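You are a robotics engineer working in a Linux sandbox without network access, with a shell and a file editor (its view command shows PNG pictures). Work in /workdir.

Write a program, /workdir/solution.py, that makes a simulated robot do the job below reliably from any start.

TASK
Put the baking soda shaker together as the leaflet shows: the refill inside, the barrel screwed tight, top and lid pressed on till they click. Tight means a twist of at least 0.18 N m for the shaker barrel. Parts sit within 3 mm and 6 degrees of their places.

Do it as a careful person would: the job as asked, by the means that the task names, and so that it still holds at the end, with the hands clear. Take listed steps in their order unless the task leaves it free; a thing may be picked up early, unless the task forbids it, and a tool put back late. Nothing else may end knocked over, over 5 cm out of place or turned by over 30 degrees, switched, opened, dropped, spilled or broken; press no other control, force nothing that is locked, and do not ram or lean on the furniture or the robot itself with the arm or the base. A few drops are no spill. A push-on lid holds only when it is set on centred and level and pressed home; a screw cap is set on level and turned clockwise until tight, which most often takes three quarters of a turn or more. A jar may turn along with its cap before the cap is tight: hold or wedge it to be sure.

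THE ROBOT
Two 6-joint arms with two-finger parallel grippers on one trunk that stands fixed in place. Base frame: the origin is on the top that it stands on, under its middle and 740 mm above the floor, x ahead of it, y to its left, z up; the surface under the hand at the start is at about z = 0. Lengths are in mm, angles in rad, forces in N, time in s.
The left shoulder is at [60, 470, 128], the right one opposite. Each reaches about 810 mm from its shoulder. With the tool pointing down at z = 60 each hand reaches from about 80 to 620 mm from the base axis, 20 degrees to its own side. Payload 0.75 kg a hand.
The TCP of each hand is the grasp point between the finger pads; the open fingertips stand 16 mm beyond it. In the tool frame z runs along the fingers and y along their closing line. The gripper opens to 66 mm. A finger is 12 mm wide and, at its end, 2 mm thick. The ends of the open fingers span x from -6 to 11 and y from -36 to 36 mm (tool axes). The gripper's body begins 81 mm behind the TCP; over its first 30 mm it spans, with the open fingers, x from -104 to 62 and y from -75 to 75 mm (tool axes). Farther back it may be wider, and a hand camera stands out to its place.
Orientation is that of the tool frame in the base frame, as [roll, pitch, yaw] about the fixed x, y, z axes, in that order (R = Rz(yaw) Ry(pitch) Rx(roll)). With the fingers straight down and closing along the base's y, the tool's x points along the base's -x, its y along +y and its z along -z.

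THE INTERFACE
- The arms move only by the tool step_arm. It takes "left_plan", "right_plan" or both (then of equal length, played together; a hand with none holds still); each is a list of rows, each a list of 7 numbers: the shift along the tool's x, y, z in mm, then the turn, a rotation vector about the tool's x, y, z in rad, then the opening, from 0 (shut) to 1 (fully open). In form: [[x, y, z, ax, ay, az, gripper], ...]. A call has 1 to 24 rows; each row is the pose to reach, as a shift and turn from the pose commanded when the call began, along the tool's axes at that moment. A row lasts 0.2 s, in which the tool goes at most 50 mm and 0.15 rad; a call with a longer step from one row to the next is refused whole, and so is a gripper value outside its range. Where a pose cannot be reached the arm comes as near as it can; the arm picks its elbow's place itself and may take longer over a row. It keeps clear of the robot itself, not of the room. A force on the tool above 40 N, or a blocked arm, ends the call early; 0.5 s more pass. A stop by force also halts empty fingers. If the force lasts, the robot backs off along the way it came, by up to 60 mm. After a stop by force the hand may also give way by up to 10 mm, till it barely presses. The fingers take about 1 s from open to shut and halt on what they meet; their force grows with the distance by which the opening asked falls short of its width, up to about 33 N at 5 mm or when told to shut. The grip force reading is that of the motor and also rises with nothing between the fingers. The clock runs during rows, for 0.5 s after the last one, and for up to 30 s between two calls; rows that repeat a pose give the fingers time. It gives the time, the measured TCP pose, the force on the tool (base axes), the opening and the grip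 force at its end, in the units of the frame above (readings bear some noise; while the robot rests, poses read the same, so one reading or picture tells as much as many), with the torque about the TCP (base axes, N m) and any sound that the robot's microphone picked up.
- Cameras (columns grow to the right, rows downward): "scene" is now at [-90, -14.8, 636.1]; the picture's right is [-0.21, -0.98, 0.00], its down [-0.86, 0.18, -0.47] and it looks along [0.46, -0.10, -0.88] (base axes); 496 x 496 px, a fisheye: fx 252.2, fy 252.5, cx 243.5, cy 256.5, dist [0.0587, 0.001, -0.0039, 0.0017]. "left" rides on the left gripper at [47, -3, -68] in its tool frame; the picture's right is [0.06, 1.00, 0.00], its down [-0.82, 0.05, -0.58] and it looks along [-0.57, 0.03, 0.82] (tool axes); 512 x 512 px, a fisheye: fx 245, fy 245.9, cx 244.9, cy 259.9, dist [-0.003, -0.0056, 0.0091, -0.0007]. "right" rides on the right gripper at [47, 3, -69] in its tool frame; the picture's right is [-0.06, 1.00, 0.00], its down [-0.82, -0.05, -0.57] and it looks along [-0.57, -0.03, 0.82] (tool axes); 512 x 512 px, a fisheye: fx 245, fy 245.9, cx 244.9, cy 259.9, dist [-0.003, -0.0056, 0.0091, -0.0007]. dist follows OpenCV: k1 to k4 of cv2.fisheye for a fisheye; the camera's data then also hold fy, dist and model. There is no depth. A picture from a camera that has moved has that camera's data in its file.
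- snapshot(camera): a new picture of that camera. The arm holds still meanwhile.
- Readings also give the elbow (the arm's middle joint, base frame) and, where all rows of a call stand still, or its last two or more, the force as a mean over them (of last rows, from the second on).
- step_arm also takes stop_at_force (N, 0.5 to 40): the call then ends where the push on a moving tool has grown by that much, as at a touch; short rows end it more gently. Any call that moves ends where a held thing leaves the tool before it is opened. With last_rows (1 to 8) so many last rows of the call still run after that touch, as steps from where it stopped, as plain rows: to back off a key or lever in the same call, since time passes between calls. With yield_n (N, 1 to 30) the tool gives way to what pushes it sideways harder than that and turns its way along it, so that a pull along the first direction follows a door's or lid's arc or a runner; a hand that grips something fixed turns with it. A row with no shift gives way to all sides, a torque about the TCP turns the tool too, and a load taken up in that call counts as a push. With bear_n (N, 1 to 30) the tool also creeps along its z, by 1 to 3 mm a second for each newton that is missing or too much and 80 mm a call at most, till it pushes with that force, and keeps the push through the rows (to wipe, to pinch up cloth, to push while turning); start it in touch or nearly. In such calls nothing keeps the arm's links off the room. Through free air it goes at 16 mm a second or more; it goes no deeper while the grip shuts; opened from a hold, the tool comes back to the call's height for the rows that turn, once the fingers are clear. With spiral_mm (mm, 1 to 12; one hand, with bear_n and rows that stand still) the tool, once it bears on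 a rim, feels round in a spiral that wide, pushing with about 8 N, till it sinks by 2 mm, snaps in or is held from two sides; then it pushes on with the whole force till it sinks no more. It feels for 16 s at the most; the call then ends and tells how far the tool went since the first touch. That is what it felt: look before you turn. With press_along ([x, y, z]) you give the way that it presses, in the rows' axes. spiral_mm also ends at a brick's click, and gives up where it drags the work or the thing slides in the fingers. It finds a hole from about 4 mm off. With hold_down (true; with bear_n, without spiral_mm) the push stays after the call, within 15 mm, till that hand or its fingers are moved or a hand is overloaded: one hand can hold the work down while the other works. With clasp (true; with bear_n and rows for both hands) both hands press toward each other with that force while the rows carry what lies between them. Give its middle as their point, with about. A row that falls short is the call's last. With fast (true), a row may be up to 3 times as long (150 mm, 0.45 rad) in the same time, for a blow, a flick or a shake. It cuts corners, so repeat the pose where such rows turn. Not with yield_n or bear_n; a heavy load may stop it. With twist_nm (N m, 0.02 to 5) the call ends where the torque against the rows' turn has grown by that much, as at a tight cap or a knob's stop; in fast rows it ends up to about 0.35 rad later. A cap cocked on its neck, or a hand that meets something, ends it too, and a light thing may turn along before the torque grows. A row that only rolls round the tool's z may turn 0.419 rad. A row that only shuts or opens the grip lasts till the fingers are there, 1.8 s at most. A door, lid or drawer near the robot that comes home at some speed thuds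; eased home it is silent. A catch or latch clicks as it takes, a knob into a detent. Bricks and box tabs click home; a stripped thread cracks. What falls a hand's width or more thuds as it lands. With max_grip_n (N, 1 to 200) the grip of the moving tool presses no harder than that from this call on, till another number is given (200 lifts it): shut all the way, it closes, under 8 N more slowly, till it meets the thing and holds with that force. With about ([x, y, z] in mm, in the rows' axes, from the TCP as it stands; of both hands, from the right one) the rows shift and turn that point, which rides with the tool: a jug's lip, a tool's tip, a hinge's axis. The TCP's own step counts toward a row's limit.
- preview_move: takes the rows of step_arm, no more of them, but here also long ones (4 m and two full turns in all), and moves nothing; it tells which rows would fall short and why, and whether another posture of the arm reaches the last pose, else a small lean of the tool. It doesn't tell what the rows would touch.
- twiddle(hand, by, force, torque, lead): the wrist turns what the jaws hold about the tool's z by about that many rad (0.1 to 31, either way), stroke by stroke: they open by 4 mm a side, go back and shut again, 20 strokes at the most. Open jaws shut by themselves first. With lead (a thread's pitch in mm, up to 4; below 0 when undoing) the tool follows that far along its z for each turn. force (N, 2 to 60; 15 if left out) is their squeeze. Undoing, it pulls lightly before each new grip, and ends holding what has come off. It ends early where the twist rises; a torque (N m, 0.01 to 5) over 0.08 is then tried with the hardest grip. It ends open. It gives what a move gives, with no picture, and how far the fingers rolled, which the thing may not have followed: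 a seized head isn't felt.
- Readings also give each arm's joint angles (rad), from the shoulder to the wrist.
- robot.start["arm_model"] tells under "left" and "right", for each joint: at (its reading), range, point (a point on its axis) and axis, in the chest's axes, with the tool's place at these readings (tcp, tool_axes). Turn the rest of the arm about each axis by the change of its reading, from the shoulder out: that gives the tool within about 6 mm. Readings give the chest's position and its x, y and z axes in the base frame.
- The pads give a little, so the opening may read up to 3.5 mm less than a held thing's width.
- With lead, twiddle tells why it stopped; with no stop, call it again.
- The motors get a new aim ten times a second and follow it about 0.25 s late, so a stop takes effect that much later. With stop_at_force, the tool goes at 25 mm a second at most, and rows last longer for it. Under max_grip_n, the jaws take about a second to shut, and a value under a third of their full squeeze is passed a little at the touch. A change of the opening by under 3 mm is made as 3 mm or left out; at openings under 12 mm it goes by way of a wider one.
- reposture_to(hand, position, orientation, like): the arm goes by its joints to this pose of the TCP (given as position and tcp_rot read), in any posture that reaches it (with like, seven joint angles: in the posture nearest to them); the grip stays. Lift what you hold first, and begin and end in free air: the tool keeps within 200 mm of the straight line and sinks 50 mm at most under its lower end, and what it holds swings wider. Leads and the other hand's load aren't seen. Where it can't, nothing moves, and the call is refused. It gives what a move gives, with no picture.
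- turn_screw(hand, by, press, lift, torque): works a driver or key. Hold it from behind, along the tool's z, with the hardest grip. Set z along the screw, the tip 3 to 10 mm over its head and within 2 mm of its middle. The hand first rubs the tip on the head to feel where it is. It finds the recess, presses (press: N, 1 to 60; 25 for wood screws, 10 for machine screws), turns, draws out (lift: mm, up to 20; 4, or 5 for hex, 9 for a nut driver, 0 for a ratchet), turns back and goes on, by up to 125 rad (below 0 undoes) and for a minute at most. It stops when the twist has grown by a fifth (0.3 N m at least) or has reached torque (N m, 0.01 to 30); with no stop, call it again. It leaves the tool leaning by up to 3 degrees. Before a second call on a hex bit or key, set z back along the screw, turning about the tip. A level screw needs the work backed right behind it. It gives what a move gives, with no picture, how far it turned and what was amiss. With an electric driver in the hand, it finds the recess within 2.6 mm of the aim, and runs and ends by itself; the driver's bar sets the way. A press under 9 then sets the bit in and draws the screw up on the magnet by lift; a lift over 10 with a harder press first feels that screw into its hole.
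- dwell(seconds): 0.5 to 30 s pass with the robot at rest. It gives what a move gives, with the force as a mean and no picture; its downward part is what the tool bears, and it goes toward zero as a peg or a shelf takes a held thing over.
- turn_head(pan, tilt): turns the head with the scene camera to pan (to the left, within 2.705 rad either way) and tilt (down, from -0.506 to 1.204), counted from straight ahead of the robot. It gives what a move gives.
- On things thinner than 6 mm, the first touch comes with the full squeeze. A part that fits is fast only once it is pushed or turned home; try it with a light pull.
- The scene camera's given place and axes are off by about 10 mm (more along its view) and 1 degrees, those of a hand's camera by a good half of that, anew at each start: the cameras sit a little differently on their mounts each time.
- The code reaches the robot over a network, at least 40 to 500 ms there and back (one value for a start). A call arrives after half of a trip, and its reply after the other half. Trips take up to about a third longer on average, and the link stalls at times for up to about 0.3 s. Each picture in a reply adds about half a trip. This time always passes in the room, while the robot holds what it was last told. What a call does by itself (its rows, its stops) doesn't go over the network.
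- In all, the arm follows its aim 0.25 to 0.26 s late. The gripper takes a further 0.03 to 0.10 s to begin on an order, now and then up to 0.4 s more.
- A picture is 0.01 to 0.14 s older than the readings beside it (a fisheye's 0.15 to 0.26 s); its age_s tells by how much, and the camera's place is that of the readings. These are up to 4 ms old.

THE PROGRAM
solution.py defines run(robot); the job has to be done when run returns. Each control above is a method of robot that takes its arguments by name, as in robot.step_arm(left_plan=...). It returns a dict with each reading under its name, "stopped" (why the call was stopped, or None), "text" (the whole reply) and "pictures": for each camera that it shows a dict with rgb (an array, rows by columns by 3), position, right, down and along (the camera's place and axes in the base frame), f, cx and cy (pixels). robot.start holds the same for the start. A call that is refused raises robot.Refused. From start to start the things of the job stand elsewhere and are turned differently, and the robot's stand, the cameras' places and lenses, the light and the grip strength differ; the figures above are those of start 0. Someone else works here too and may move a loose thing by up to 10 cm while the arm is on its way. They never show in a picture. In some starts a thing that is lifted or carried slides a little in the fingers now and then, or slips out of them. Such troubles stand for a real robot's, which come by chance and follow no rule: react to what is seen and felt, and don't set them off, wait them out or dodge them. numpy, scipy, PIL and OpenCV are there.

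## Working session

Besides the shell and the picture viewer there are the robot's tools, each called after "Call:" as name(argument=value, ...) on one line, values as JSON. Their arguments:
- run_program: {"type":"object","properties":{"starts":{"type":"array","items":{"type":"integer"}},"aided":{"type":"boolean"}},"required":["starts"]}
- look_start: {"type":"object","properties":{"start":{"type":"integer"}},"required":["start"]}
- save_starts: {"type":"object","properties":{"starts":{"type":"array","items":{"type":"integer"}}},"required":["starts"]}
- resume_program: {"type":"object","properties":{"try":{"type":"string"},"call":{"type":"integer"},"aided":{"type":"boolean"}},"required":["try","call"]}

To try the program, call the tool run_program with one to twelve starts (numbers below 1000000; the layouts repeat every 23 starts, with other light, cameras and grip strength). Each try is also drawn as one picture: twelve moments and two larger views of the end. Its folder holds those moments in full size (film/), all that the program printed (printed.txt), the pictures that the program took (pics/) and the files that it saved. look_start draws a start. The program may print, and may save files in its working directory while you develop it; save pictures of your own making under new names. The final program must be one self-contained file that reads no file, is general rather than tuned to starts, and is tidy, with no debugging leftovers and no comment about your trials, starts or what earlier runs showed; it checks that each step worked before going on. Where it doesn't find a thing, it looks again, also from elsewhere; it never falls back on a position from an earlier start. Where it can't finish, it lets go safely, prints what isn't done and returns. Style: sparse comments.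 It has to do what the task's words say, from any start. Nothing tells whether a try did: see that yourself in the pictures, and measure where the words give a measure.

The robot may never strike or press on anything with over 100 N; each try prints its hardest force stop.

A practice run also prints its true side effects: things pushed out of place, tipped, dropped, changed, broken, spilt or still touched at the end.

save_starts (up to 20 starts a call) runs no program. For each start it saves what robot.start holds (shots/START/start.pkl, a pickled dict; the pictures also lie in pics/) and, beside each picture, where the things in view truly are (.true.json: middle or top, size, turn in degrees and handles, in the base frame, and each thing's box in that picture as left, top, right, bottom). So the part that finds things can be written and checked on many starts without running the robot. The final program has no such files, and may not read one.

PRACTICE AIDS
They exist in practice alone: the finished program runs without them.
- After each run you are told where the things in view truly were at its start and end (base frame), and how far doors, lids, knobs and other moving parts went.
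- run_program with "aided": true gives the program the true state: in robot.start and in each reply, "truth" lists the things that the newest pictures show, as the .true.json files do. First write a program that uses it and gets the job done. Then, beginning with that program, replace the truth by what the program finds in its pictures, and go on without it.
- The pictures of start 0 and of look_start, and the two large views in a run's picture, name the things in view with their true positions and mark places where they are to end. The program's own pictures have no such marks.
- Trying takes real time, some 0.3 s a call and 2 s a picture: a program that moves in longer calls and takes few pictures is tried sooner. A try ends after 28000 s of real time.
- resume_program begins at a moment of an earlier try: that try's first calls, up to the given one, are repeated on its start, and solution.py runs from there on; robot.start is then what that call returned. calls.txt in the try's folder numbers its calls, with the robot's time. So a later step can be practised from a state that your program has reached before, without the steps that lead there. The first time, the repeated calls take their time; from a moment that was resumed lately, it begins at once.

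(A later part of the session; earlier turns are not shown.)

```bash
cd /workdir && for d in runs/04[35]_start* runs/05[23]_start*; do awk -v d=$d '/CHECK seal/{f=1} /CHECK barrel/{f=0} f&&/ press /{printf "%s:%.0f ", $5, $7} f&&/INSPECT/{printf "[L%.0f a%.0f] ", $8, $10} END{print substr(d,6)}' $d/say.txt; done; grep -A22 "CHECK holding seal" runs/052_start113/say.txt | tail -8 | cut -c1-200; grep " tips \| press \|INSPECT seal" runs/052_start113/say.txt | head -32 | cut -c1-200
```

```text
10:53 14:53 18:52 22:46 26:40 [L40 a5] 043_start100
10:49 14:45 18:41 [L39 a4] 043_start101
10:53 14:52 18:46 22:41 [L40 a2] 043_start102
10:54 14:54 18:50 22:44 26:42 29:41 [L40 a4] 043_start103
10:53 14:53 18:51 22:49 26:44 29:40 [L40 a4] 043_start92
10:54 14:53 18:51 22:46 26:41 [L40 a4] 043_start93
10:55 14:54 18:52 22:48 26:42 29:41 [L40 a3] 043_start94
10:52 14:47 18:43 22:42 26:42 29:42 32:41 [L44 a13] 10:44 14:42 18:40 [L42 a1] 043_start95
10:54 14:53 18:49 22:42 26:41 [L40 a4] 043_start96
10:51 14:51 18:51 22:51 26:51 29:51 32:51 35:51 [L52 a2] 10:55 14:54 18:50 22:43 26:42 29:42 32:42 35:42 [L40 a3] 043_start97
10:54 14:54 18:53 22:50 26:43 29:41 [L40 a5] 043_start98
10:53 14:52 18:45 22:41 [L40 a5] 043_start99
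045_start105
10:53 14:51 18:49 22:43 26:40 [L40 a4] 045_start109
10:55 14:54 18:52 22:45 26:42 29:42 32:42 35:42 [L39 a1] 045_start110
10:53 14:51 18:51 22:51 26:51 29:51 32:51 35:51 [L48 a11] 10:50 [L47 a5] 10:46 14:45 18:41 [L40 a4] 045_start111
10:53 14:53 18:50 22:45 26:41 [L40 a2] 052_start104
10:53 14:51 18:47 22:41 [L40 a4] 052_start105
10:53 14:53 18:51 22:46 26:41 [L41 a4] 052_start106
10:52 14:50 18:46 22:41 [L40 a3] 052_start107
10:55 14:54 18:50 22:47 26:42 29:41 [L40 a4] 052_start108
10:53 14:51 18:49 22:43 26:40 [L40 a5] 052_start109
10:53 14:53 18:49 22:44 26:41 [L40 a4] 052_start110
10:55 14:53 18:52 22:48 26:41 [L41 a3] 052_start111
10:54 14:52 18:49 22:43 26:41 [L40 a4] 052_start112
10:53 14:50 18:44 22:44 26:44 29:44 32:44 35:44 [L47 a13] 10:51 14:51 18:51 22:51 26:51 29:50 32:50 35:50 [L46 a11] 10:50 14:46 18:43 22:41 [L40 a4] 052_start113
10:54 14:53 18:50 22:44 26:41 [L40 a3] 052_start114
10:55 14:52 18:51 [L49 a4] 10:48 14:47 18:44 22:40 [L40 a5] 052_start115
10:55 14:54 18:51 22:47 26:42 29:42 32:42 35:42 [L40 a4] 053_start113
10:53 14:49 18:43 22:41 [L40 a3] 053_start69
10:55 14:55 18:54 22:51 26:45 29:43 32:43 35:43 [L40 a4] 053_start70
10:55 14:53 18:50 22:46 26:41 [L40 a1] 053_start71
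10:53 14:53 18:49 22:42 26:41 [L40 a1] 053_start72
10:53 14:52 18:49 22:44 26:41 [L40 a4] 053_start73
10:54 14:53 18:47 22:42 26:42 29:42 32:42 35:42 [L40 a2] 053_start74
10:53 14:52 18:46 22:41 [L41 a3] 053_start75
10:53 14:52 18:49 22:43 26:41 [L40 a5] 053_start76
10:54 14:53 18:51 22:46 26:41 [L41 a0] 053_start77
10:51 14:49 18:45 22:41 [L40 a2] 053_start78
10:53 14:51 18:48 22:44 26:40 [L40 a4] 053_start79
[196 272s v58]   gate cup goal 4 gap 6.97 off [-0.1 -1.5  0. ] F [ 1.3 -5.4  2.9] R(1,-1,64.0 t1)
[198 273s v59]   held seal 0.55 foot [ 4.3 -0.1 21.6] axis [-0.4 -0. ] w 46.4
[198 273s v59]   stack 0.51 moved [-0.3 -0.2 -0.3] cup [207.1  -0.9   9.3] [-0.5 -0.4] side [0.  0.8]
[198 273s v59]   gate cup goal 3 gap 1.91 off [ 0.3 -0.1 -0. ] F [-4.5 11.9 -2.5] R(0,0,60.0 t1)
[200 275s v60]   held seal 0.6 foot [ 4.3 -0.1 22.1] axis [-0.4 -0. ] w 46.4
[200 275s v60]   stack 0.5 moved [ 0.1  0.1 -0.9] cup [206.3  -1.5   9.9] [0.3 0.3] side [0.  0.7]
[200 275s v60]   gate cup goal -4.5 gap -5.33 off [ 0.4 -0.2 -0. ] F [ 2.5 -9.5  5.2] R(0,0,54.0 t1)
[206 281s v61]   stack 0.46 moved [-0.1 -0.1 -0.1] cup [206.8  -2.    9.1] [-0.2  0.7] side [0.  0.5]
[206 281s v61]   tips 63.86 opening 54.3 [0.3 0.5 0. ] R(0,0,54.0 t1)
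[208 284s v61]   press 10 level 52.94 tilt [0.  0.2] F [-3.4 10.   2.8]   R(0,-1,52.0 t1) T(206,0,38 t0 y174)
[209 286s v61]   press 14 level 50.32 tilt [-0.   0.3] F [-0.1 -0.7  7.6]   R(0,0,51.0 t4) T(206,0,38 t0 y174)
[210 288s v61]   press 18 level 44.44 tilt [-0.5  0.7] F [-1.4  3.4  8.1]   R(0,0,48.0 t11) T(206,0,38 t0 y174)
[211 289s v61]   press 22 level 43.88 tilt [-0.3  0.2] F [-3.2  8.9 15.7]   R(0,0,48.0 t12) T(206,0,38 t0 y175)
[212 291s v61]   press 26 level 43.88 tilt [-0.3  0.1] F [-3.2 10.  18.2]   R(0,0,48.0 t12) T(206,0,38 t0 y175)
[213 293s v61]   press 29 level 43.79 tilt [-0.3  0.2] F [-0.7  1.4 24.3]   R(1,0,48.0 t12) T(206,0,38 t0 y174)
[214 294s v61]   press 32 level 43.78 tilt [-0.2  0.2] F [-1.6  1.4 27.9]   R(0,0,48.0 t12) T(207,0,38 t0 y174)
[215 296s v61]   press 35 level 43.69 tilt [-0.1  0.3] F [ 0.   0.4 31.8]   R(0,0,48.0 t12) T(207,0,38 t0 y174)
[225 308s v63] INSPECT seal 0.61 level 46.52 ang 12.96 dir -75.54 off 0.88 R(0,-1,48.0 t12) T(208,-3,38 t0 y175)
[231 318s v64]   tips 62.25 opening 53.0 [-0.8  1.1  0. ] R(0,-1,48.0 t11)
[233 320s v65]   tips 65.16 opening 53.0 [0.7 0.9 0. ] R(0,-1,48.0 t11)
[235 321s v66]   tips 65.91 opening 53.0 [ 0.3 -1.  -0. ] R(0,-1,48.0 t11)
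[237 322s v67]   tips 63.67 opening 53.0 [-0.2 -0.9  0. ] R(0,-1,48.0 t11)
[239 326s v67]   press 10 level 50.96 tilt [-0.1  0.2] F [-2.3  6.6  3.4]   R(0,0,47.0 t9) T(208,-3,38 t0 y175)
[240 327s v67]   press 14 level 50.84 tilt [-0.1  0.3] F [-3.8  9.5  9.6]   R(0,0,48.0 t10) T(208,-4,38 t0 y175)
[241 329s v67]   press 18 level 50.86 tilt [-0. -0.] F [ 1.6 -4.6 18.1]   R(0,-1,47.0 t11) T(208,-4,39 t2 y175)
[242 330s v67]   press 22 level 50.75 tilt [-0. -0.] F [-0.1  0.5 20.7]   R(0,-1,47.0 t11) T(208,-4,39 t1 y175)
[243 332s v67]   press 26 level 50.77 tilt [-0. -0.] F [-2.4  8.5 20.8]   R(0,0,48.0 t10) T(208,-4,38 t1 y175)
[244 334s v67]   press 29 level 50.47 tilt [ 0.  -0.1] F [-1.6  7.7 22.9]   R(0,-1,47.0 t10) T(208,-4,39 t1 y175)
[245 335s v67]   press 32 level 50.48 tilt [ 0.2 -0.1] F [ 1.6 -3.8 31. ]   R(0,-1,47.0 t10) T(208,-4,39 t1 y175)
[246 337s v67]   press 35 level 50.48 tilt [ 0.1 -0.2] F [ 2.1 -4.7 34.2]   R(0,-1,47.0 t10) T(208,-4,39 t1 y175)
[256 350s v69] INSPECT seal 0.63 level 46.0 ang 11.36 dir -72.28 off 1.02 R(0,0,47.0 t9) T(208,-4,38 t0 y175)
[262 361s v70]   tips 60.86 opening 53.2 [ 0.4  1.5 -0. ] R(0,0,47.0 t9)
[264 363s v71]   tips 59.38 opening 52.8 [ 0.2  0.1 -0. ] R(0,0,47.0 t7)
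[266 366s v71]   press 10 level 49.5 tilt [0.1 0. ] F [-2.3  5.9  3.3]   R(0,0,46.0 t5) T(208,-4,38 t0 y175)
[267 368s v71]   press 14 level 45.55 tilt [-0.2  0.3] F [-3.2  7.8  5.8]   R(0,0,45.0 t1) T(208,-4,38 t0 y175)
[268 369s v71]   press 18 level 43.04 tilt [-0.2  0.4] F [-0.7  0.6 11.2]   R(0,0,42.0 t1) T(208,-4,38 t0 y175)
[269 371s v71]   press 22 level 41.15 tilt [-0.1  0.4] F [ 0.6 -0.9 14.7]   R(0,0,40.0 t0) T(208,-4,38 t0 y175)
[280 392s v73] INSPECT seal 0.61 level 40.01 ang 3.9 dir -90.0 off 0.31 R(0,0,40.0 t0) T(208,-4,38 t0 y175)
```

```bash
cd /workdir && ls && diff solution.py /tmp/solution_final54.py && wc -l solution.py src/*.py
```

```text
dev
pics
runs
shots
solution.py
src
start0
  1738 solution.py
   253 src/a_geom.py
   285 src/b_view.py
   249 src/c_arm.py
   164 src/d_scene.py
   825 src/e_job.py
  3514 total
```

```bash
cd /workdir && cat src/e_job.py
```

```text
# Side play of the parts in the shaker, and for each the parts that it has to pass, with the height of its foot there.
PLAY = {'cup': 0.01, 'refill': 1.0, 'seal': 0.8, 'barrel': 0.2, 'band': 0.8, 'sieve': 0.8, 'top': 0.2, 'lid': 0.2}
GATES = {'refill': [('cup', 58, 2.0)], 'seal': [('refill', 82, 1.8), ('cup', 58, 0.8)],
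         'barrel': [('refill', 87, 3.0), ('refill', 74, 1.8), ('cup', 58, 1.0)], 'band': [('barrel', 106, 1.5)],
         'sieve': [('barrel', 106, 2.0)], 'top': [('sieve', 113.6, 1.0)], 'lid': [('top', 124.8, 1.0)]}
# Where a hand looks at the cup from: its roll, its shifts back and aside, and the gap under its fingertips.
VIEWPOINTS = ((-1.5, 15, 0, 35), (-1.5, 55, 0, 12), (0, 0, 0, 8), (0, 75, 0, 5), (0, 45, 40, 25), (0, 45, -40, 25),
              (0, 40, 0, 70), (1.5, 0, 0, 15), (1.5, 50, 0, 15))
PAST_REFILL = 43.4
THREAD_START = 54.0
COLLAR = 12.7
TWIST = 0.21
ROLL = 2.8
SNAPPING = ('top', 'lid')
MAST_LEAN = 0.12
PAD = 2.0
MEETING = np.array([380.0, 0.0, 220.0])
FINGERTIPS = Body('cup', np.array([PAD, 0.0, TIP]), -UP)


@cache
def hand_points(opening=OPEN):
    fingers = [[x, side * y, TIP - t] for t in np.linspace(0, 97, 12) for x in (-6 - 0.32 * t, 2, 11 + 0.15 * t)
               for y in (opening / 2 + 1, min(opening / 2 + 3 + 0.45 * t, 75)) for side in (1, -1)]
    body = [[x, y, z] for x in np.linspace(-104, 62, 12) for y in np.linspace(-75, 75, 11) for z in (-81, -115)]
    camera = [[x, y, -52] for x in np.linspace(28, 76, 5) for y in np.linspace(-25, 25, 5)]
    return np.array(fingers + body + camera)


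def grip_point(body, R):
    return body.at(body.hold.height) - R @ [0 if body.name == 'barrel' else PAD, 0, TIP - body.hold.depth]


def hover_point(body, R, gap):
    p = grip_point(body, R)
    return p - R[:, 2] * (TIP - ((body.hull() - p) @ R[:, 2]).min() + gap)


def lift(body):
    return (32 if body.axis[2] > 0.5 else 85) * UP


def grip_turns(body, bearing):
    """Ways to turn a hand for a grip, with their costs. A part is taken by its top if it can then be stood up."""
    if body.axis[2] > 0.5:
        tilt = swing(UP, body.axis)
        return [(tilt @ downward(bearing + roll) @ rot([0, lean, 0]), 2 * abs(roll) + 50 * abs(lean))
                for roll in np.arange(-2.6, 2.61, 0.2) for lean in (0, -0.3, 0.3, -0.5, 0.5)]
    if body.axis[2] < -0.5 or not (body.upturned or body.shape.height > 50):
        return []
    level = unit(np.cross(UP, body.axis))
    leans = {1.1: 20, 1.35: 21, 1.57: 23} if body.upturned else {0.8: 1.5, 0.95: 0, 1.1: 1.5, 1.57: 45}
    ways = [(-rot(-level * lean) @ body.axis, y, cost) for lean, cost in leans.items() for y in (level, -level)]
    turns = [(np.column_stack([np.cross(y, z), y, z]), cost) for z, y, cost in ways]
    # The other hand has more room if the camera is not on the side of the free end.
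    return [(R, cost + 15 * (body.upturned and R[:, 0] @ body.axis < 0)) for R, cost in turns]


def by_label(view, refill):
    """A lying refill the right way round: the green bar of its label marks its lower end."""
    up = unit(across(view.eye - refill.middle, refill.axis))
    turns = np.linspace(-1.25, 1.25, 25)[:, None]
    arc = refill.shape.radius * (np.cos(turns) * up + np.sin(turns) * np.cross(refill.axis, up))
    heights = np.arange(4.0, 17)[:, None, None]
    ends = refill.at(heights) + arc, refill.at(refill.shape.height - heights) + arc
    foot, top = (np.percentile(np.log(view.sample(view.pixel(end)) + 8) @ [-1, 1, 0], 95) for end in ends)
    SAY('  label', foot, top)  #dbg
    return replace(refill, upturned=bool(top > foot))


class Job:
    def __init__(self, robot):
        self.robot = robot
        self.arms = [Arm(robot, side) for side in ('left', 'right')]
        self.board, self.parts = None, {}
        self.doubted, self.missed, self.fallen = [], [], set()
        self.held = None
        self.cup, self.site, self.count = None, None, 0
        self.tight = False

    @property
    def stack(self):
        return stack_on(self.cup, self.count)

    @property
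    def load(self):
        return self.held or FINGERTIPS

    @property
    def carried(self):
        return self.arm.from_tool(self.load)

    @property
    def snapped(self):
        return any('snap' in arm.heard for arm in self.arms)

    # Getting about

    def outline(self, opening=None):
        hand = hand_points(opening or round(self.arm.width))
        return hand if self.held is None else np.vstack([hand, self.held.hull()])

    def room(self, p, R, without=None):
        """Distance of the hand, and of what it holds, from everything but the top that the parts stand on."""
        local = self.outline(without and without.hold.opening)
        points = local @ R.T + p
        bodies = [body for body in [*self.parts.values(), *self.stack] if not without or body.name != without.name]
        gaps = [body.distance(points).min() for body in bodies if norm((body.middle - p)[:2]) < 260]
        x, y, z = points.T
        mast = np.hypot(x + MAST_LEAN * z, y) - np.interp(z, [40, 60], [56, 45])
        feet = np.hypot(x - SHOULDERS[0, 0], abs(y) - SHOULDERS[0, 1]) - np.interp(z, [25, 45], [110, 70])
        return min(z[local[:, 2] < -50].min() - BOARD_TOP, mast.min(), feet.min(), *gaps)

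    def routes(self, p, R, goal):
        """Joint paths from over the hand's place to over the pose: higher and higher, straight or roundabout."""
        arm = self.arm
        for height in range(50, 260, 20):
            first, last = np.r_[arm.p[:2], max(arm.p[2], height)], np.r_[p[:2], max(p[2], height)]
            start = arm.inverse(first, arm.R, arm.q)
            middle, hub = (first + last) / 2, np.array([260.0, 230.0 * arm.sign, max(first[2], last[2])])
            if not arm.allows(start, 0.0):
                continue
            for stops in [], [(middle + 90 * unit(middle * [1, 1, 0]), 0.5)], [(hub, 0.0), (hub, 1.0)]:
                path = [start]
                for point, share in [*stops, (last, 1.0)]:
                    leg = arm.line(point, R, 45, path[-1], start + (goal - start) * share)
                    if leg is None:
                        break
                    path += list(leg[1:])
                else:
                    yield first, np.array(path)
            end = arm.inverse(last, R, goal)
            if arm.allows(end, 0.0):
                yield first, np.linspace(start, end, 60)

    def travel(self, p, R):
        """Rises as far as needed, crosses over and comes down to the pose."""
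        arm, local = self.arm, self.outline()
        goal = arm.posture(p, R, 0.05)
        if goal is None:
            raise Failed(f'the {arm.side} hand cannot reach {np.round(p)}')
        best = np.inf, None, None
        for first, path in self.routes(p, R, goal):
            poses = [arm.forward(q)[:2] for q in path]
            heights = [(local @ turn[2]).min() + place[2] - BOARD_TOP for place, turn in poses]
            rooms = np.minimum([self.room(*pose) for pose in poses], heights)
            crowding = (np.maximum(22 - rooms, 0) ** 2).sum()
            if rooms.min() > min(0, rooms[0] - 2) and crowding + 2 * len(path) + first[2] / 2 < best[0]:
                best = crowding + 2 * len(path) + first[2] / 2, first, path
                least = rooms.min()  #dbg
                if crowding < 5:
                    break
        _, first, path = best
        if path is None:
            raise Failed(f'no free way to {np.round(p)}')
        SAY('travel', arm.side, p, 'room', least, 'z', first[2], len(path))  #dbg
        if first[2] > arm.p[2] + 3:
            arm.move(first, step=25)
        if not arm.follow(np.vstack([arm.q, path[1:]]), rest=1):
            raise Failed(f'the {arm.side} hand was stopped on its way')
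        arm.move(p, R)

    def park(self):
        arm = self.arm
        if norm(arm.p - arm.home) > 30:
            self.travel(arm.home, downward(0.0))
        arm.jump(arm.posture(arm.home, downward(0.0)))

    def use(self, arm):
        if arm is not self.arm:
            self.park()
            self.arm = arm

    # Finding the parts

    def wake(self):
        """Brings both hands out of the scene camera's way, and finds their cameras' places."""
        for arm in self.arms:
            if arm.mount: continue  #dbg
            for shift in (0, 60, -60):
                arm.jump(arm.posture(arm.home + [shift, 0, 0], downward(0.0)))
                if arm.calibrate():
                    break
            else:
                raise Failed(f'the {arm.side} camera does not show the fingers')

    def overviews(self):
        self.park()
        for pan in np.roll([0.0, 0.6, -0.6], len(self.doubted)):
            self.robot.turn_head(pan=float(pan), tilt=1.2)
            view = View(self.robot.snapshot(camera='scene')['pictures']['scene'])
            fits = view.align(*plate_edges(), 3.0) > 0.6
            TRACE('scene', view=view, truth=dict(self.robot.truth))  #dbg
            if fits:
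                self.board = find_board(view) or self.board
                if self.board:
                    yield view
        for arm in self.arms if self.board and self.held is None else []:
            self.use(arm)
            self.travel(np.array([290.0, 170.0 * arm.sign, 270.0]), downward(0.0))
            yield arm.look()

    def survey(self, wanted):
        """Looks over the table, from more places if needed, till the cup and the wanted part are found."""
        names = [name for name in ['cup', *ORDER[max(self.count, 1):]] if self.held is None or name != self.held.name]
        found = {}
        for view in self.overviews():
            survey = Survey(view, self.board, self.fallen)
            seen = survey.find(names, max(self.count, 1), self.doubted, found.get('cup'))
            found = seen | found if 'cup' in seen or 'cup' not in names else {}
            SAY('survey', *[f'{n}{np.round(b.middle)}t{angle(b.axis, UP):.0f} {TRUE(n)}' for n, b in found.items()])  #dbg
            if all(name in found for name in names if name in ('cup', wanted)):
                self.parts = found
                self.cup = found.pop('cup') if self.count else None
                return
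        self.doubted = []
        self.fallen.add(wanted)
        raise Failed(f'the {wanted} or the cup is nowhere to be seen')

    def find(self, guesses, shift, tilt, view=None):
        """The part that the hand sees near one of the guesses; if it is not close by, the search is widened."""
        view, screens = view or self.arm.look(), [body for body in self.stack if body.name != guesses[0].name]
        for spreads in [(shift, tilt)] + [(8, 4)] * (shift < 8):
            fit = search(view, guesses, *spreads, screens=screens)
            SAY('  find', fit.body.name, 'UP' * fit.body.upturned, fit.match, 'moved', fit.body.top - guesses[0].top, 'ang', angle(fit.body.axis, guesses[0].axis), 'tool', self.arm.to_tool(fit.body).foot, TRUE(fit.body.name))  #dbg
            if fit.match > 0.4:
                return fit.body
        raise Failed(f'the {fit.body.name} is not where it was')

    # Picking up and putting down

    def best_grip(self, part):
        """The part as seen from the end to take it by, the hand to take it with, and how to turn that hand."""
        edge = self.board.outward(part.middle) * (-48 < self.board.inside(part.middle) < 8)
        options = []
        for arm, body in product(self.arms, (part, part.from_other_end())):
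            for R, cost in grip_turns(body, arm.bearing(body.foot)):
                p = grip_point(body, R)
                room = self.room(p, R, body)
                cost += 25 * abs(R[:, 1] @ edge) + 40 * abs(R[2, 1]) + 0.03 * norm(p - arm.shoulder)
                cost += 12 * sum(side == arm.side and norm(p - p0) < 25 and norm(rotvec(R0.T @ R)) < 0.7
                                 for side, p0, R0 in self.missed)
                options.append((min(room, 22) + 2 * min(room, 8) - cost, room, body, arm, R))
        for _, room, body, arm, R in sorted(options, key=lambda option: -option[0]):
            ends = grip_point(body, R), hover_point(body, R, 45), grip_point(body, R) + lift(body)
            if min(room + 3, self.room(ends[1], R, body)) > 0 and all(arm.posture(p, R) is not None for p in ends):
                SAY('grip plan', body.name, arm.side, 'room', room, 'lean', angle(-R[:, 2], body.axis), 'q', arm.posture(grip_point(body, R), R), 'UP' * body.upturned)  #dbg
                return body, arm, R
        raise Failed(f'no way to grip the {part.name}')

    def recognise(self, planned):
        """The part as the hand over it sees it: level or leaning, and after a fall lying or standing either way up."""
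        name, view, guesses = planned.name, self.arm.look(), [planned]
        places = [self.board.stand, self.board.lean] if planned.axis[2] > 0.5 or name in self.fallen else []
        if name in self.fallen and planned.shape.height > 25:
            yaws = np.arctan2(planned.axis[1], planned.axis[0]) + np.arange(-3, 5) * np.pi / 8
            places += [partial(self.board.lay, yaw=yaw) for yaw in yaws]
        for other in (place(name, planned.middle) for place in places):
            if self.board.bears(other) and angle(other.axis, planned.axis) > 5:
                other = other.moved((planned.middle - other.middle) * [1, 1, 0])
                guesses.append(replace(other, upturned=planned.upturned))
        if name in self.fallen and name not in EITHER_END:
            guesses += [guess.inverted() for guess in guesses]
        self.doubted.append(planned)
        body = self.find(guesses, 8, 4, view)
        self.doubted.pop()
        return by_label(view, body) if name == 'refill' and body.axis[2] < 0.5 else body

    def approach(self, name):
        """Brings a hand over a part, and gives the part as that hand sees it, and how to turn the hand for the grip."""
        for _ in range(4):
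            planned, arm, R = self.best_grip(self.parts[name])
            self.use(arm)
            self.travel(hover_point(planned, R, 35), R)
            self.missed.append((arm.side, grip_point(planned, R), R))
            body = self.recognise(planned)
            if angle(body.axis, planned.axis) < 9 and body.upturned == planned.upturned:
                break
            self.parts[name] = body.moved((planned.middle - body.middle) * [1, 1, 0])
            self.missed.pop()
        return body, swing(planned.axis, body.axis) @ R

    def grasp(self, body, R):
        """Steers the fingers round a part, or into it, by the hand's camera, and grips it."""
        arm, hold = self.arm, body.hold
        arm.grip = hold.opening / OPEN
        for gap in (10, 6):
            arm.settle(hover_point(body, R, gap), R, side=1.0 if gap < 10 else 9, height=4)
            axis, body = body.axis, self.find([body], 2, 2)
            R = swing(axis, body.axis) @ R
        slack = min(0.5 + hold.depth / 4, 2.5)
        for _ in range(4):
            arm.settle(grip_point(body, R), R, side=1.3, height=slack, tries=2, step=6, free=False)
< truncated lines 297-529 >
...in line with centre, to a level over the cup's foot."""
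        foot = centre + self.cup.axis * (level - (centre - self.cup.foot) @ self.cup.axis)
        self.arm.move(*self.carry_pose(foot, unit(self.cup.axis + UP), self.arm.R), lever=self.load.foot[2], **options)

    def thread(self, centres, target, level, play):
        """Centres the held part just over the target and lowers it, again and again till it has entered."""
        arm, goal, blocked = self.arm, level + 4, 0
        for _ in range(16):
            self.lower(centres[target], goal, step=12 if goal > level else 3, free=False)
            view = arm.look()
            self.see_held(view, 0.6, self.stack)
            centres = self.see_stack(view, 0.6, self.carried)
            gap, off = self.level(self.carried) - level, across(self.carried.foot - centres[target], self.cup.axis)
            SAY('  gate', target, 'goal', goal - level, 'gap', gap, 'off', off @ arm.R, 'F', arm.force, REL(self.held.name))  #dbg
            if gap < -2.2 and norm(off) < play + 3:
                return centres
            blocked += level + gap > goal + 3.5
            if blocked > 4:
                break
            if goal > level and gap > 1.5:
                arm.learn()
            if goal > level:
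                goal = level + (-4.5 if norm(off) < play + 0.5 else 3)
            else:
                goal = level + (gap - 5 if norm(off) < 0.7 * play and goal > level - 5 else 3)
        self.fallen.add(self.held.name)
        raise Failed(f'the {self.held.name} does not go over the {target}')

    def sink(self):
        """Lowers the held part till it, or the fingertips in it, come to rest."""
        name, centre = self.held.name, self.carried.foot
        floor = THREAD_START if name == 'barrel' else self.held.shape.seat
        if HOLDS[name].inside:
            floor = GATES[name][-1][1] + TIP - self.held.foot[2] + 1.5
        for _ in range(5):
            level = self.level(self.carried)
            if level < floor + 1:
                break
            self.lower(centre, max(level - 25, floor - 1), step=4, free=False)
            SAY('  sink', self.level(self.carried), 'floor', floor, 'F', self.arm.force, REL(name))  #dbg
            if self.level(self.carried) > level - 1:
                break

    def insert(self, name):
        """Takes a part and sets it on or into the shaker. The barrel also gets its first turn."""
        for _ in range(3):
            self.pick(name)
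            if angle(self.held.axis, -UP) < 12 and (name != 'seal' or self.arm.width > PAST_REFILL + 1.3):
                break
            self.set_aside()
        else:
            raise Failed(f'the {name} does not sit well in the fingers')
        CHECK(self, 'holding ' + name)  #dbg
        arm, height = self.arm, self.summit(self.stack)
        p, R = self.carry_pose(self.cup.at(height + 14), UP, downward(arm.bearing(self.cup.foot) + 1.8 * arm.sign))
        self.travel(p - 50 * R[:, 0], R)
        view = arm.look()
        self.see_held(view, 1.5)
        centres = self.see_stack(view, 3, self.carried)
        self.lower(centres[GATES[name][0][0]], height + 10)
        for gate in GATES[name]:
            centres = self.thread(centres, *gate)
        self.sink()
        body = self.carried
        if name == 'barrel':
            self.count = ORDER.index(name) + 1
            self.turn(14)
        self.release(PAST_REFILL if name == 'seal' else HOLDS[name].opening, [body, *self.stack], 10)
        self.count = ORDER.index(name) + 1
        return body

    def upright_posture(self):
        """Joint angles that keep the hand's load at its level, upright and over the middle of the cup."""
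        q = self.arm.inverse(*self.carry_pose(self.cup.at(self.level(self.carried)), UP, self.arm.R), self.arm.q)
        if q is None:
            raise Failed('the shaker is out of reach')
        return q

    def turn(self, push):
        """One clockwise stroke, bearing down so that the cup stays put. True if the twist rose as at a tight thread."""
        arm, q = self.arm, self.upright_posture()
        arm.follow([arm.q, q, q, q], push * np.array([0, 0.5, 1]))
        tight = stopped = False
        while not tight and arm.sign * arm.q[5] > 0.25 - ROLL:
            rolls = arm.sign * np.arange(arm.sign * arm.q[5], -ROLL, -0.14)[:10]
            stopped = not arm.follow([np.r_[q[:5], roll] for roll in rolls], push, twist_nm=TWIST)
            tight = 'torque grew' in arm.reply['text'] or arm.torque[2] > TWIST + 0.1
            SAY('  screw', arm.q[5], 'level', self.level(self.carried), 'tilt', np.degrees(arm.R[:2, 2]), 'F', arm.force, 'T', arm.torque.tolist(), PEEK(), REL('barrel'), TRUE('barrel'), TRUE('cup'))  #dbg
            if stopped and not tight:
                raise Failed('the hand was stopped while turning the barrel')
        arm.follow([arm.q] * 4, [0, 0, 0] if stopped else push * np.array([0.6, 0.3, 0]))
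        return tight

    def screw(self, barrel):
        """Turns the barrel stroke by stroke, with the fingertips on its collar, till the twist rises at its seat."""
        arm = self.arm
        for stroke in range(7):
            R = downward(arm.bearing(barrel.foot) + ROLL)
            self.travel(hover_point(barrel, R, 8), R)
            barrel = self.find([barrel], 2, 1)
            arm.settle(grip_point(barrel, R), R, side=2, height=4, step=10)
            barrel = self.find([barrel], 1.5, 1)
            arm.settle(barrel.at(COLLAR + TIP + 3), R, step=10)
            arm.set_grip(0)
            if not barrel.hold.holds(arm.width):
                raise Failed('the barrel is not between the fingers')
            self.held = Body('barrel', arm.to_tool(barrel).foot * UP, -UP)
            self.cup = Body('cup', self.carried.foot * [1, 1, 0] + self.cup.foot * UP, UP)
            self.tight = self.turn(26 if stroke < 4 else 33)
            barrel = self.carried
            self.release(OPEN, [barrel], 10)
            if self.tight:
                return
        raise Failed('the barrel does not get tight')

    def press(self, body):
        """Pushes a part home with the fingertips on its top. A ring that is askew gets one of them on its high side."""
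        arm, name, shape = self.arm, body.name, body.shape
        ring, askew = HOLDS[name].inside, angle(body.axis, self.cup.axis) > 5
        mouth, clear = GATES[name][-1][1], self.summit([body, *self.stack])
        opening, floor = 14, shape.seat + shape.height
        if ring:
            opening = shape.tubes[0][0] + shape.radius - (3.4 if askew else 2.4)
        if ring and askew:
            if self.summit([body]) > mouth + 3:
                opening, floor = opening - 2.5, mouth
            bearing = arm.bearing(self.cup.foot)
            roll = (np.arctan2(body.axis[1], body.axis[0]) - bearing) % np.pi - np.pi / 2
            self.travel(*self.carry_pose(self.cup.at(clear + 10), UP, downward(bearing + roll)))
        elif norm(across(self.carried.foot - self.cup.foot, UP)) > 10:
            self.travel(*self.carry_pose(self.cup.at(clear + 10), UP, arm.R))
        arm.set_grip(opening)
        for _ in range(8):
            self.lower(self.cup.foot, max(self.summit([body]), mouth) + 4, step=10)
            if ring:
                self.see_stack(arm.look(), 0.8, body)
            off = across(self.carried.foot - self.cup.foot, self.cup.axis)
            SAY('  tips', self.level(self.carried), 'opening', arm.width, off @ arm.R, REL(name))  #dbg
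            if norm(off) < (0.9 if ring else 2):
                break
        self.lower(self.cup.foot, self.summit([body]) - 2, step=3, free=False)
        last = 0
        for push in (12, 18, 24, 29, 34, 38, 42) if name in SNAPPING else (10, 14, 18, 22, 26, 29, 32, 35):
            if not arm.follow([self.upright_posture()] * 5, np.linspace(last, push, 4), rest=1):
                push = 0
                break
            last = push
            SAY('  press', push, 'level', self.level(self.carried) - shape.height, 'tilt', np.degrees(arm.R[:2, 2]), 'F', arm.force, arm.heard, PEEK(), REL(name), TRUE('cup'))  #dbg
            if self.snapped if name in SNAPPING else self.level(self.carried) < floor + 1.5:
                break
        arm.follow([arm.q] * 5, np.linspace(push, 0, 5)[1:])
        if ring:
            arm.set_grip(OPEN)
        self.lower(self.carried.foot, clear + 10, step=10, free=False)

    def side_view(self, roll):
        arm = self.arm
        R = downward(arm.bearing(self.cup.foot) + roll * arm.sign)
        arm.grip = 1.0
        self.travel(self.cup.at(self.summit(self.stack) + 8 + TIP) + 75 * R[:, 0], R)
        view = arm.look()
        self.see_stack(view, 3)
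        return view

    def see_seal(self):
        """Finds the seal by its colour. It takes two sides to tell its tilt from its height."""
        tints = []
        for roll in (1.6, 0):
            view = self.side_view(roll)
            *below, seated = self.stack
            tints.append(Tint(view, seated.moved(8 * UP), below))
            tints[-1].eye = view.eye - seated.top
        leans = [np.eye(3)] + [rot(0.2 * rot(UP * turn)[:, 0]) for turn in np.arange(8) * np.pi / 4]
        body = fit_tints(tints, [Body('seal', rise * UP, lean @ UP) for rise in range(-8, 11, 2) for lean in leans])
        return Fit([body.moved(seated.top)], min(tint.share(body) for tint in tints) - 0.25, 0)

    def inspect(self, name):
        """Looks at the shaker from the side, and gives the pose of the part that was put on last."""
        if name == 'seal':
            fit = self.see_seal()
        else:
            view = self.side_view(0)
            *below, seated = self.stack
            rises = np.arange(0, GATES[name][-1][1] - seated.shape.seat + 1, 6)
            fit = search(view, [seated.moved(rise * seated.axis) for rise in rises], 2, 2, screens=below)
        SAY('INSPECT', name, fit.match, 'level', self.level(fit.body), 'ang', angle(fit.body.axis, self.cup.axis), 'dir', np.degrees(np.arctan2(fit.body.axis[1], fit.body.axis[0])), 'off', norm(across(fit.body.foot - self.cup.foot, self.cup.axis)), REL(name), TRUE('cup'))  #dbg
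        if fit.match < 0.38 or norm(across(fit.body.middle - self.cup.foot, self.cup.axis)) > 4:
            self.count -= 1
            raise Failed(f'the {name} is not on the shaker')
        return fit.body

    def add(self, name):
        fresh = name not in ORDER[:self.count]
        body = self.insert(name) if fresh else None
        for _ in range(5):
            if name == 'barrel' and body:
                self.screw(body)
            elif body and (name in SNAPPING or name == 'seal' or not fresh):
                self.press(body)
            fresh, body = False, self.inspect(name)
            proud = self.summit([body]) - body.shape.seat - body.shape.height
            if name == 'barrel':
                done = proud < 0.9 and self.tight
            elif name in SNAPPING:
                done = proud < 4.5 and self.snapped
            else:
                done = proud < (4.5 if name == 'seal' else 3)
            if done:
                return
        raise Failed(f'the {name} does not go home')

    def back_off(self, error):
        """Gets the hand clear after a mishap. A part lost over the shaker counts as put on, till it is inspected."""
        arm = self.arm
        if self.held and (isinstance(error, Dropped) or self.held.name in ORDER[:self.count]):
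            lost, self.held = self.carried, None
            self.fallen.add(lost.name)
            if self.count and lost.name == ORDER[self.count] and norm((lost.foot - self.cup.foot)[:2]) < 15:
                self.count += 1
            arm.set_grip(PAST_REFILL if lost.name == 'seal' else lost.hold.opening)
        near = [body for body in [*self.parts.values(), *self.stack] if norm((body.middle - arm.p)[:2]) < 120]
        lowest = (self.outline() @ arm.R[2]).min() + arm.p[2]
        rise = max([BOARD_TOP + 30] + [body.hull()[:, 2].max() for body in near]) + 15 - lowest
        for way in (unit(UP - arm.R[:, 2]), UP) if rise > 0 else ():
            with suppress(Failed):
                arm.move(arm.p + rise * way, step=10, free=False)
                break
        if self.held is None:
            arm.set_grip(OPEN)

    def wipe_off_seal(self):
        """If the seal clings to one of the open fingers, presses it on the board and draws the finger off it."""
        arm, hold = self.arm, HOLDS['seal']
        reach = TIP - hold.depth + hold.height
        rings = [Body('seal', np.array([PAD, side * (OPEN - hold.width) / 2, reach]), -UP) for side in (1, -1)]
        if search(arm.look(), [arm.from_tool(ring) for ring in rings], 2, 5).match > 0.33:
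            SAY('  CLINGS')  #dbg
            spot = self.free_spot(self.cup.foot) + reach * UP
            R = downward(arm.bearing(spot))
            self.travel(spot + 30 * UP, R)
            arm.set_grip(40)
            arm.move(spot - 5 * UP, R, step=4, free=False)
            arm.set_grip(20)
            arm.move(spot + 30 * UP, R, step=10)
            arm.set_grip(OPEN)

    def step(self, name):
        """Does one step of the leaflet, taking stock and trying again after each mishap."""
        error = None
        for arm in self.arms:
            arm.heard = ''
        for _ in range(7):
            try:
                if error:
                    self.back_off(error)
                    if name == 'seal' and self.cup and not self.held:
                        self.wipe_off_seal()
                if error or name not in self.parts:
                    self.survey(name)
                if self.held:
                    self.set_aside()
                if self.count == 1 and norm(self.cup.foot - self.site) > 25:
                    self.parts['cup'], self.cup, self.count = self.cup, None, 0
                self.set_cup()
                if name != 'cup':
                    self.add(name)
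                return
            except (Failed, ValueError, self.robot.Refused) as mishap:
                SAY('FAILED', name, repr(mishap))  #dbg
                error = mishap
        raise error

    def give_up(self, error):
        """Sets down what is held and takes the hand away, as far as each of these can be done."""
        with suppress(Exception):
            self.back_off(error)
        with suppress(Exception):
            if self.held:
                self.set_aside()
        with suppress(Exception):
            self.park()


def run(robot):
    job, todo = Job(robot), list(ORDER)
    job, todo = RESUME(robot, job, todo)  #dbg
    try:
        job.wake()
        while todo:
            CHECK(job, todo[0])  #dbg
            job.step(todo[0])
            todo.pop(0)
        job.park()
    except Exception as error:
        SAY(_tb.format_exc())  #dbg
        job.give_up(error)
        print(f'Stopped: {error}. Not done: {", ".join(todo) or "parking the hand"}.')
```

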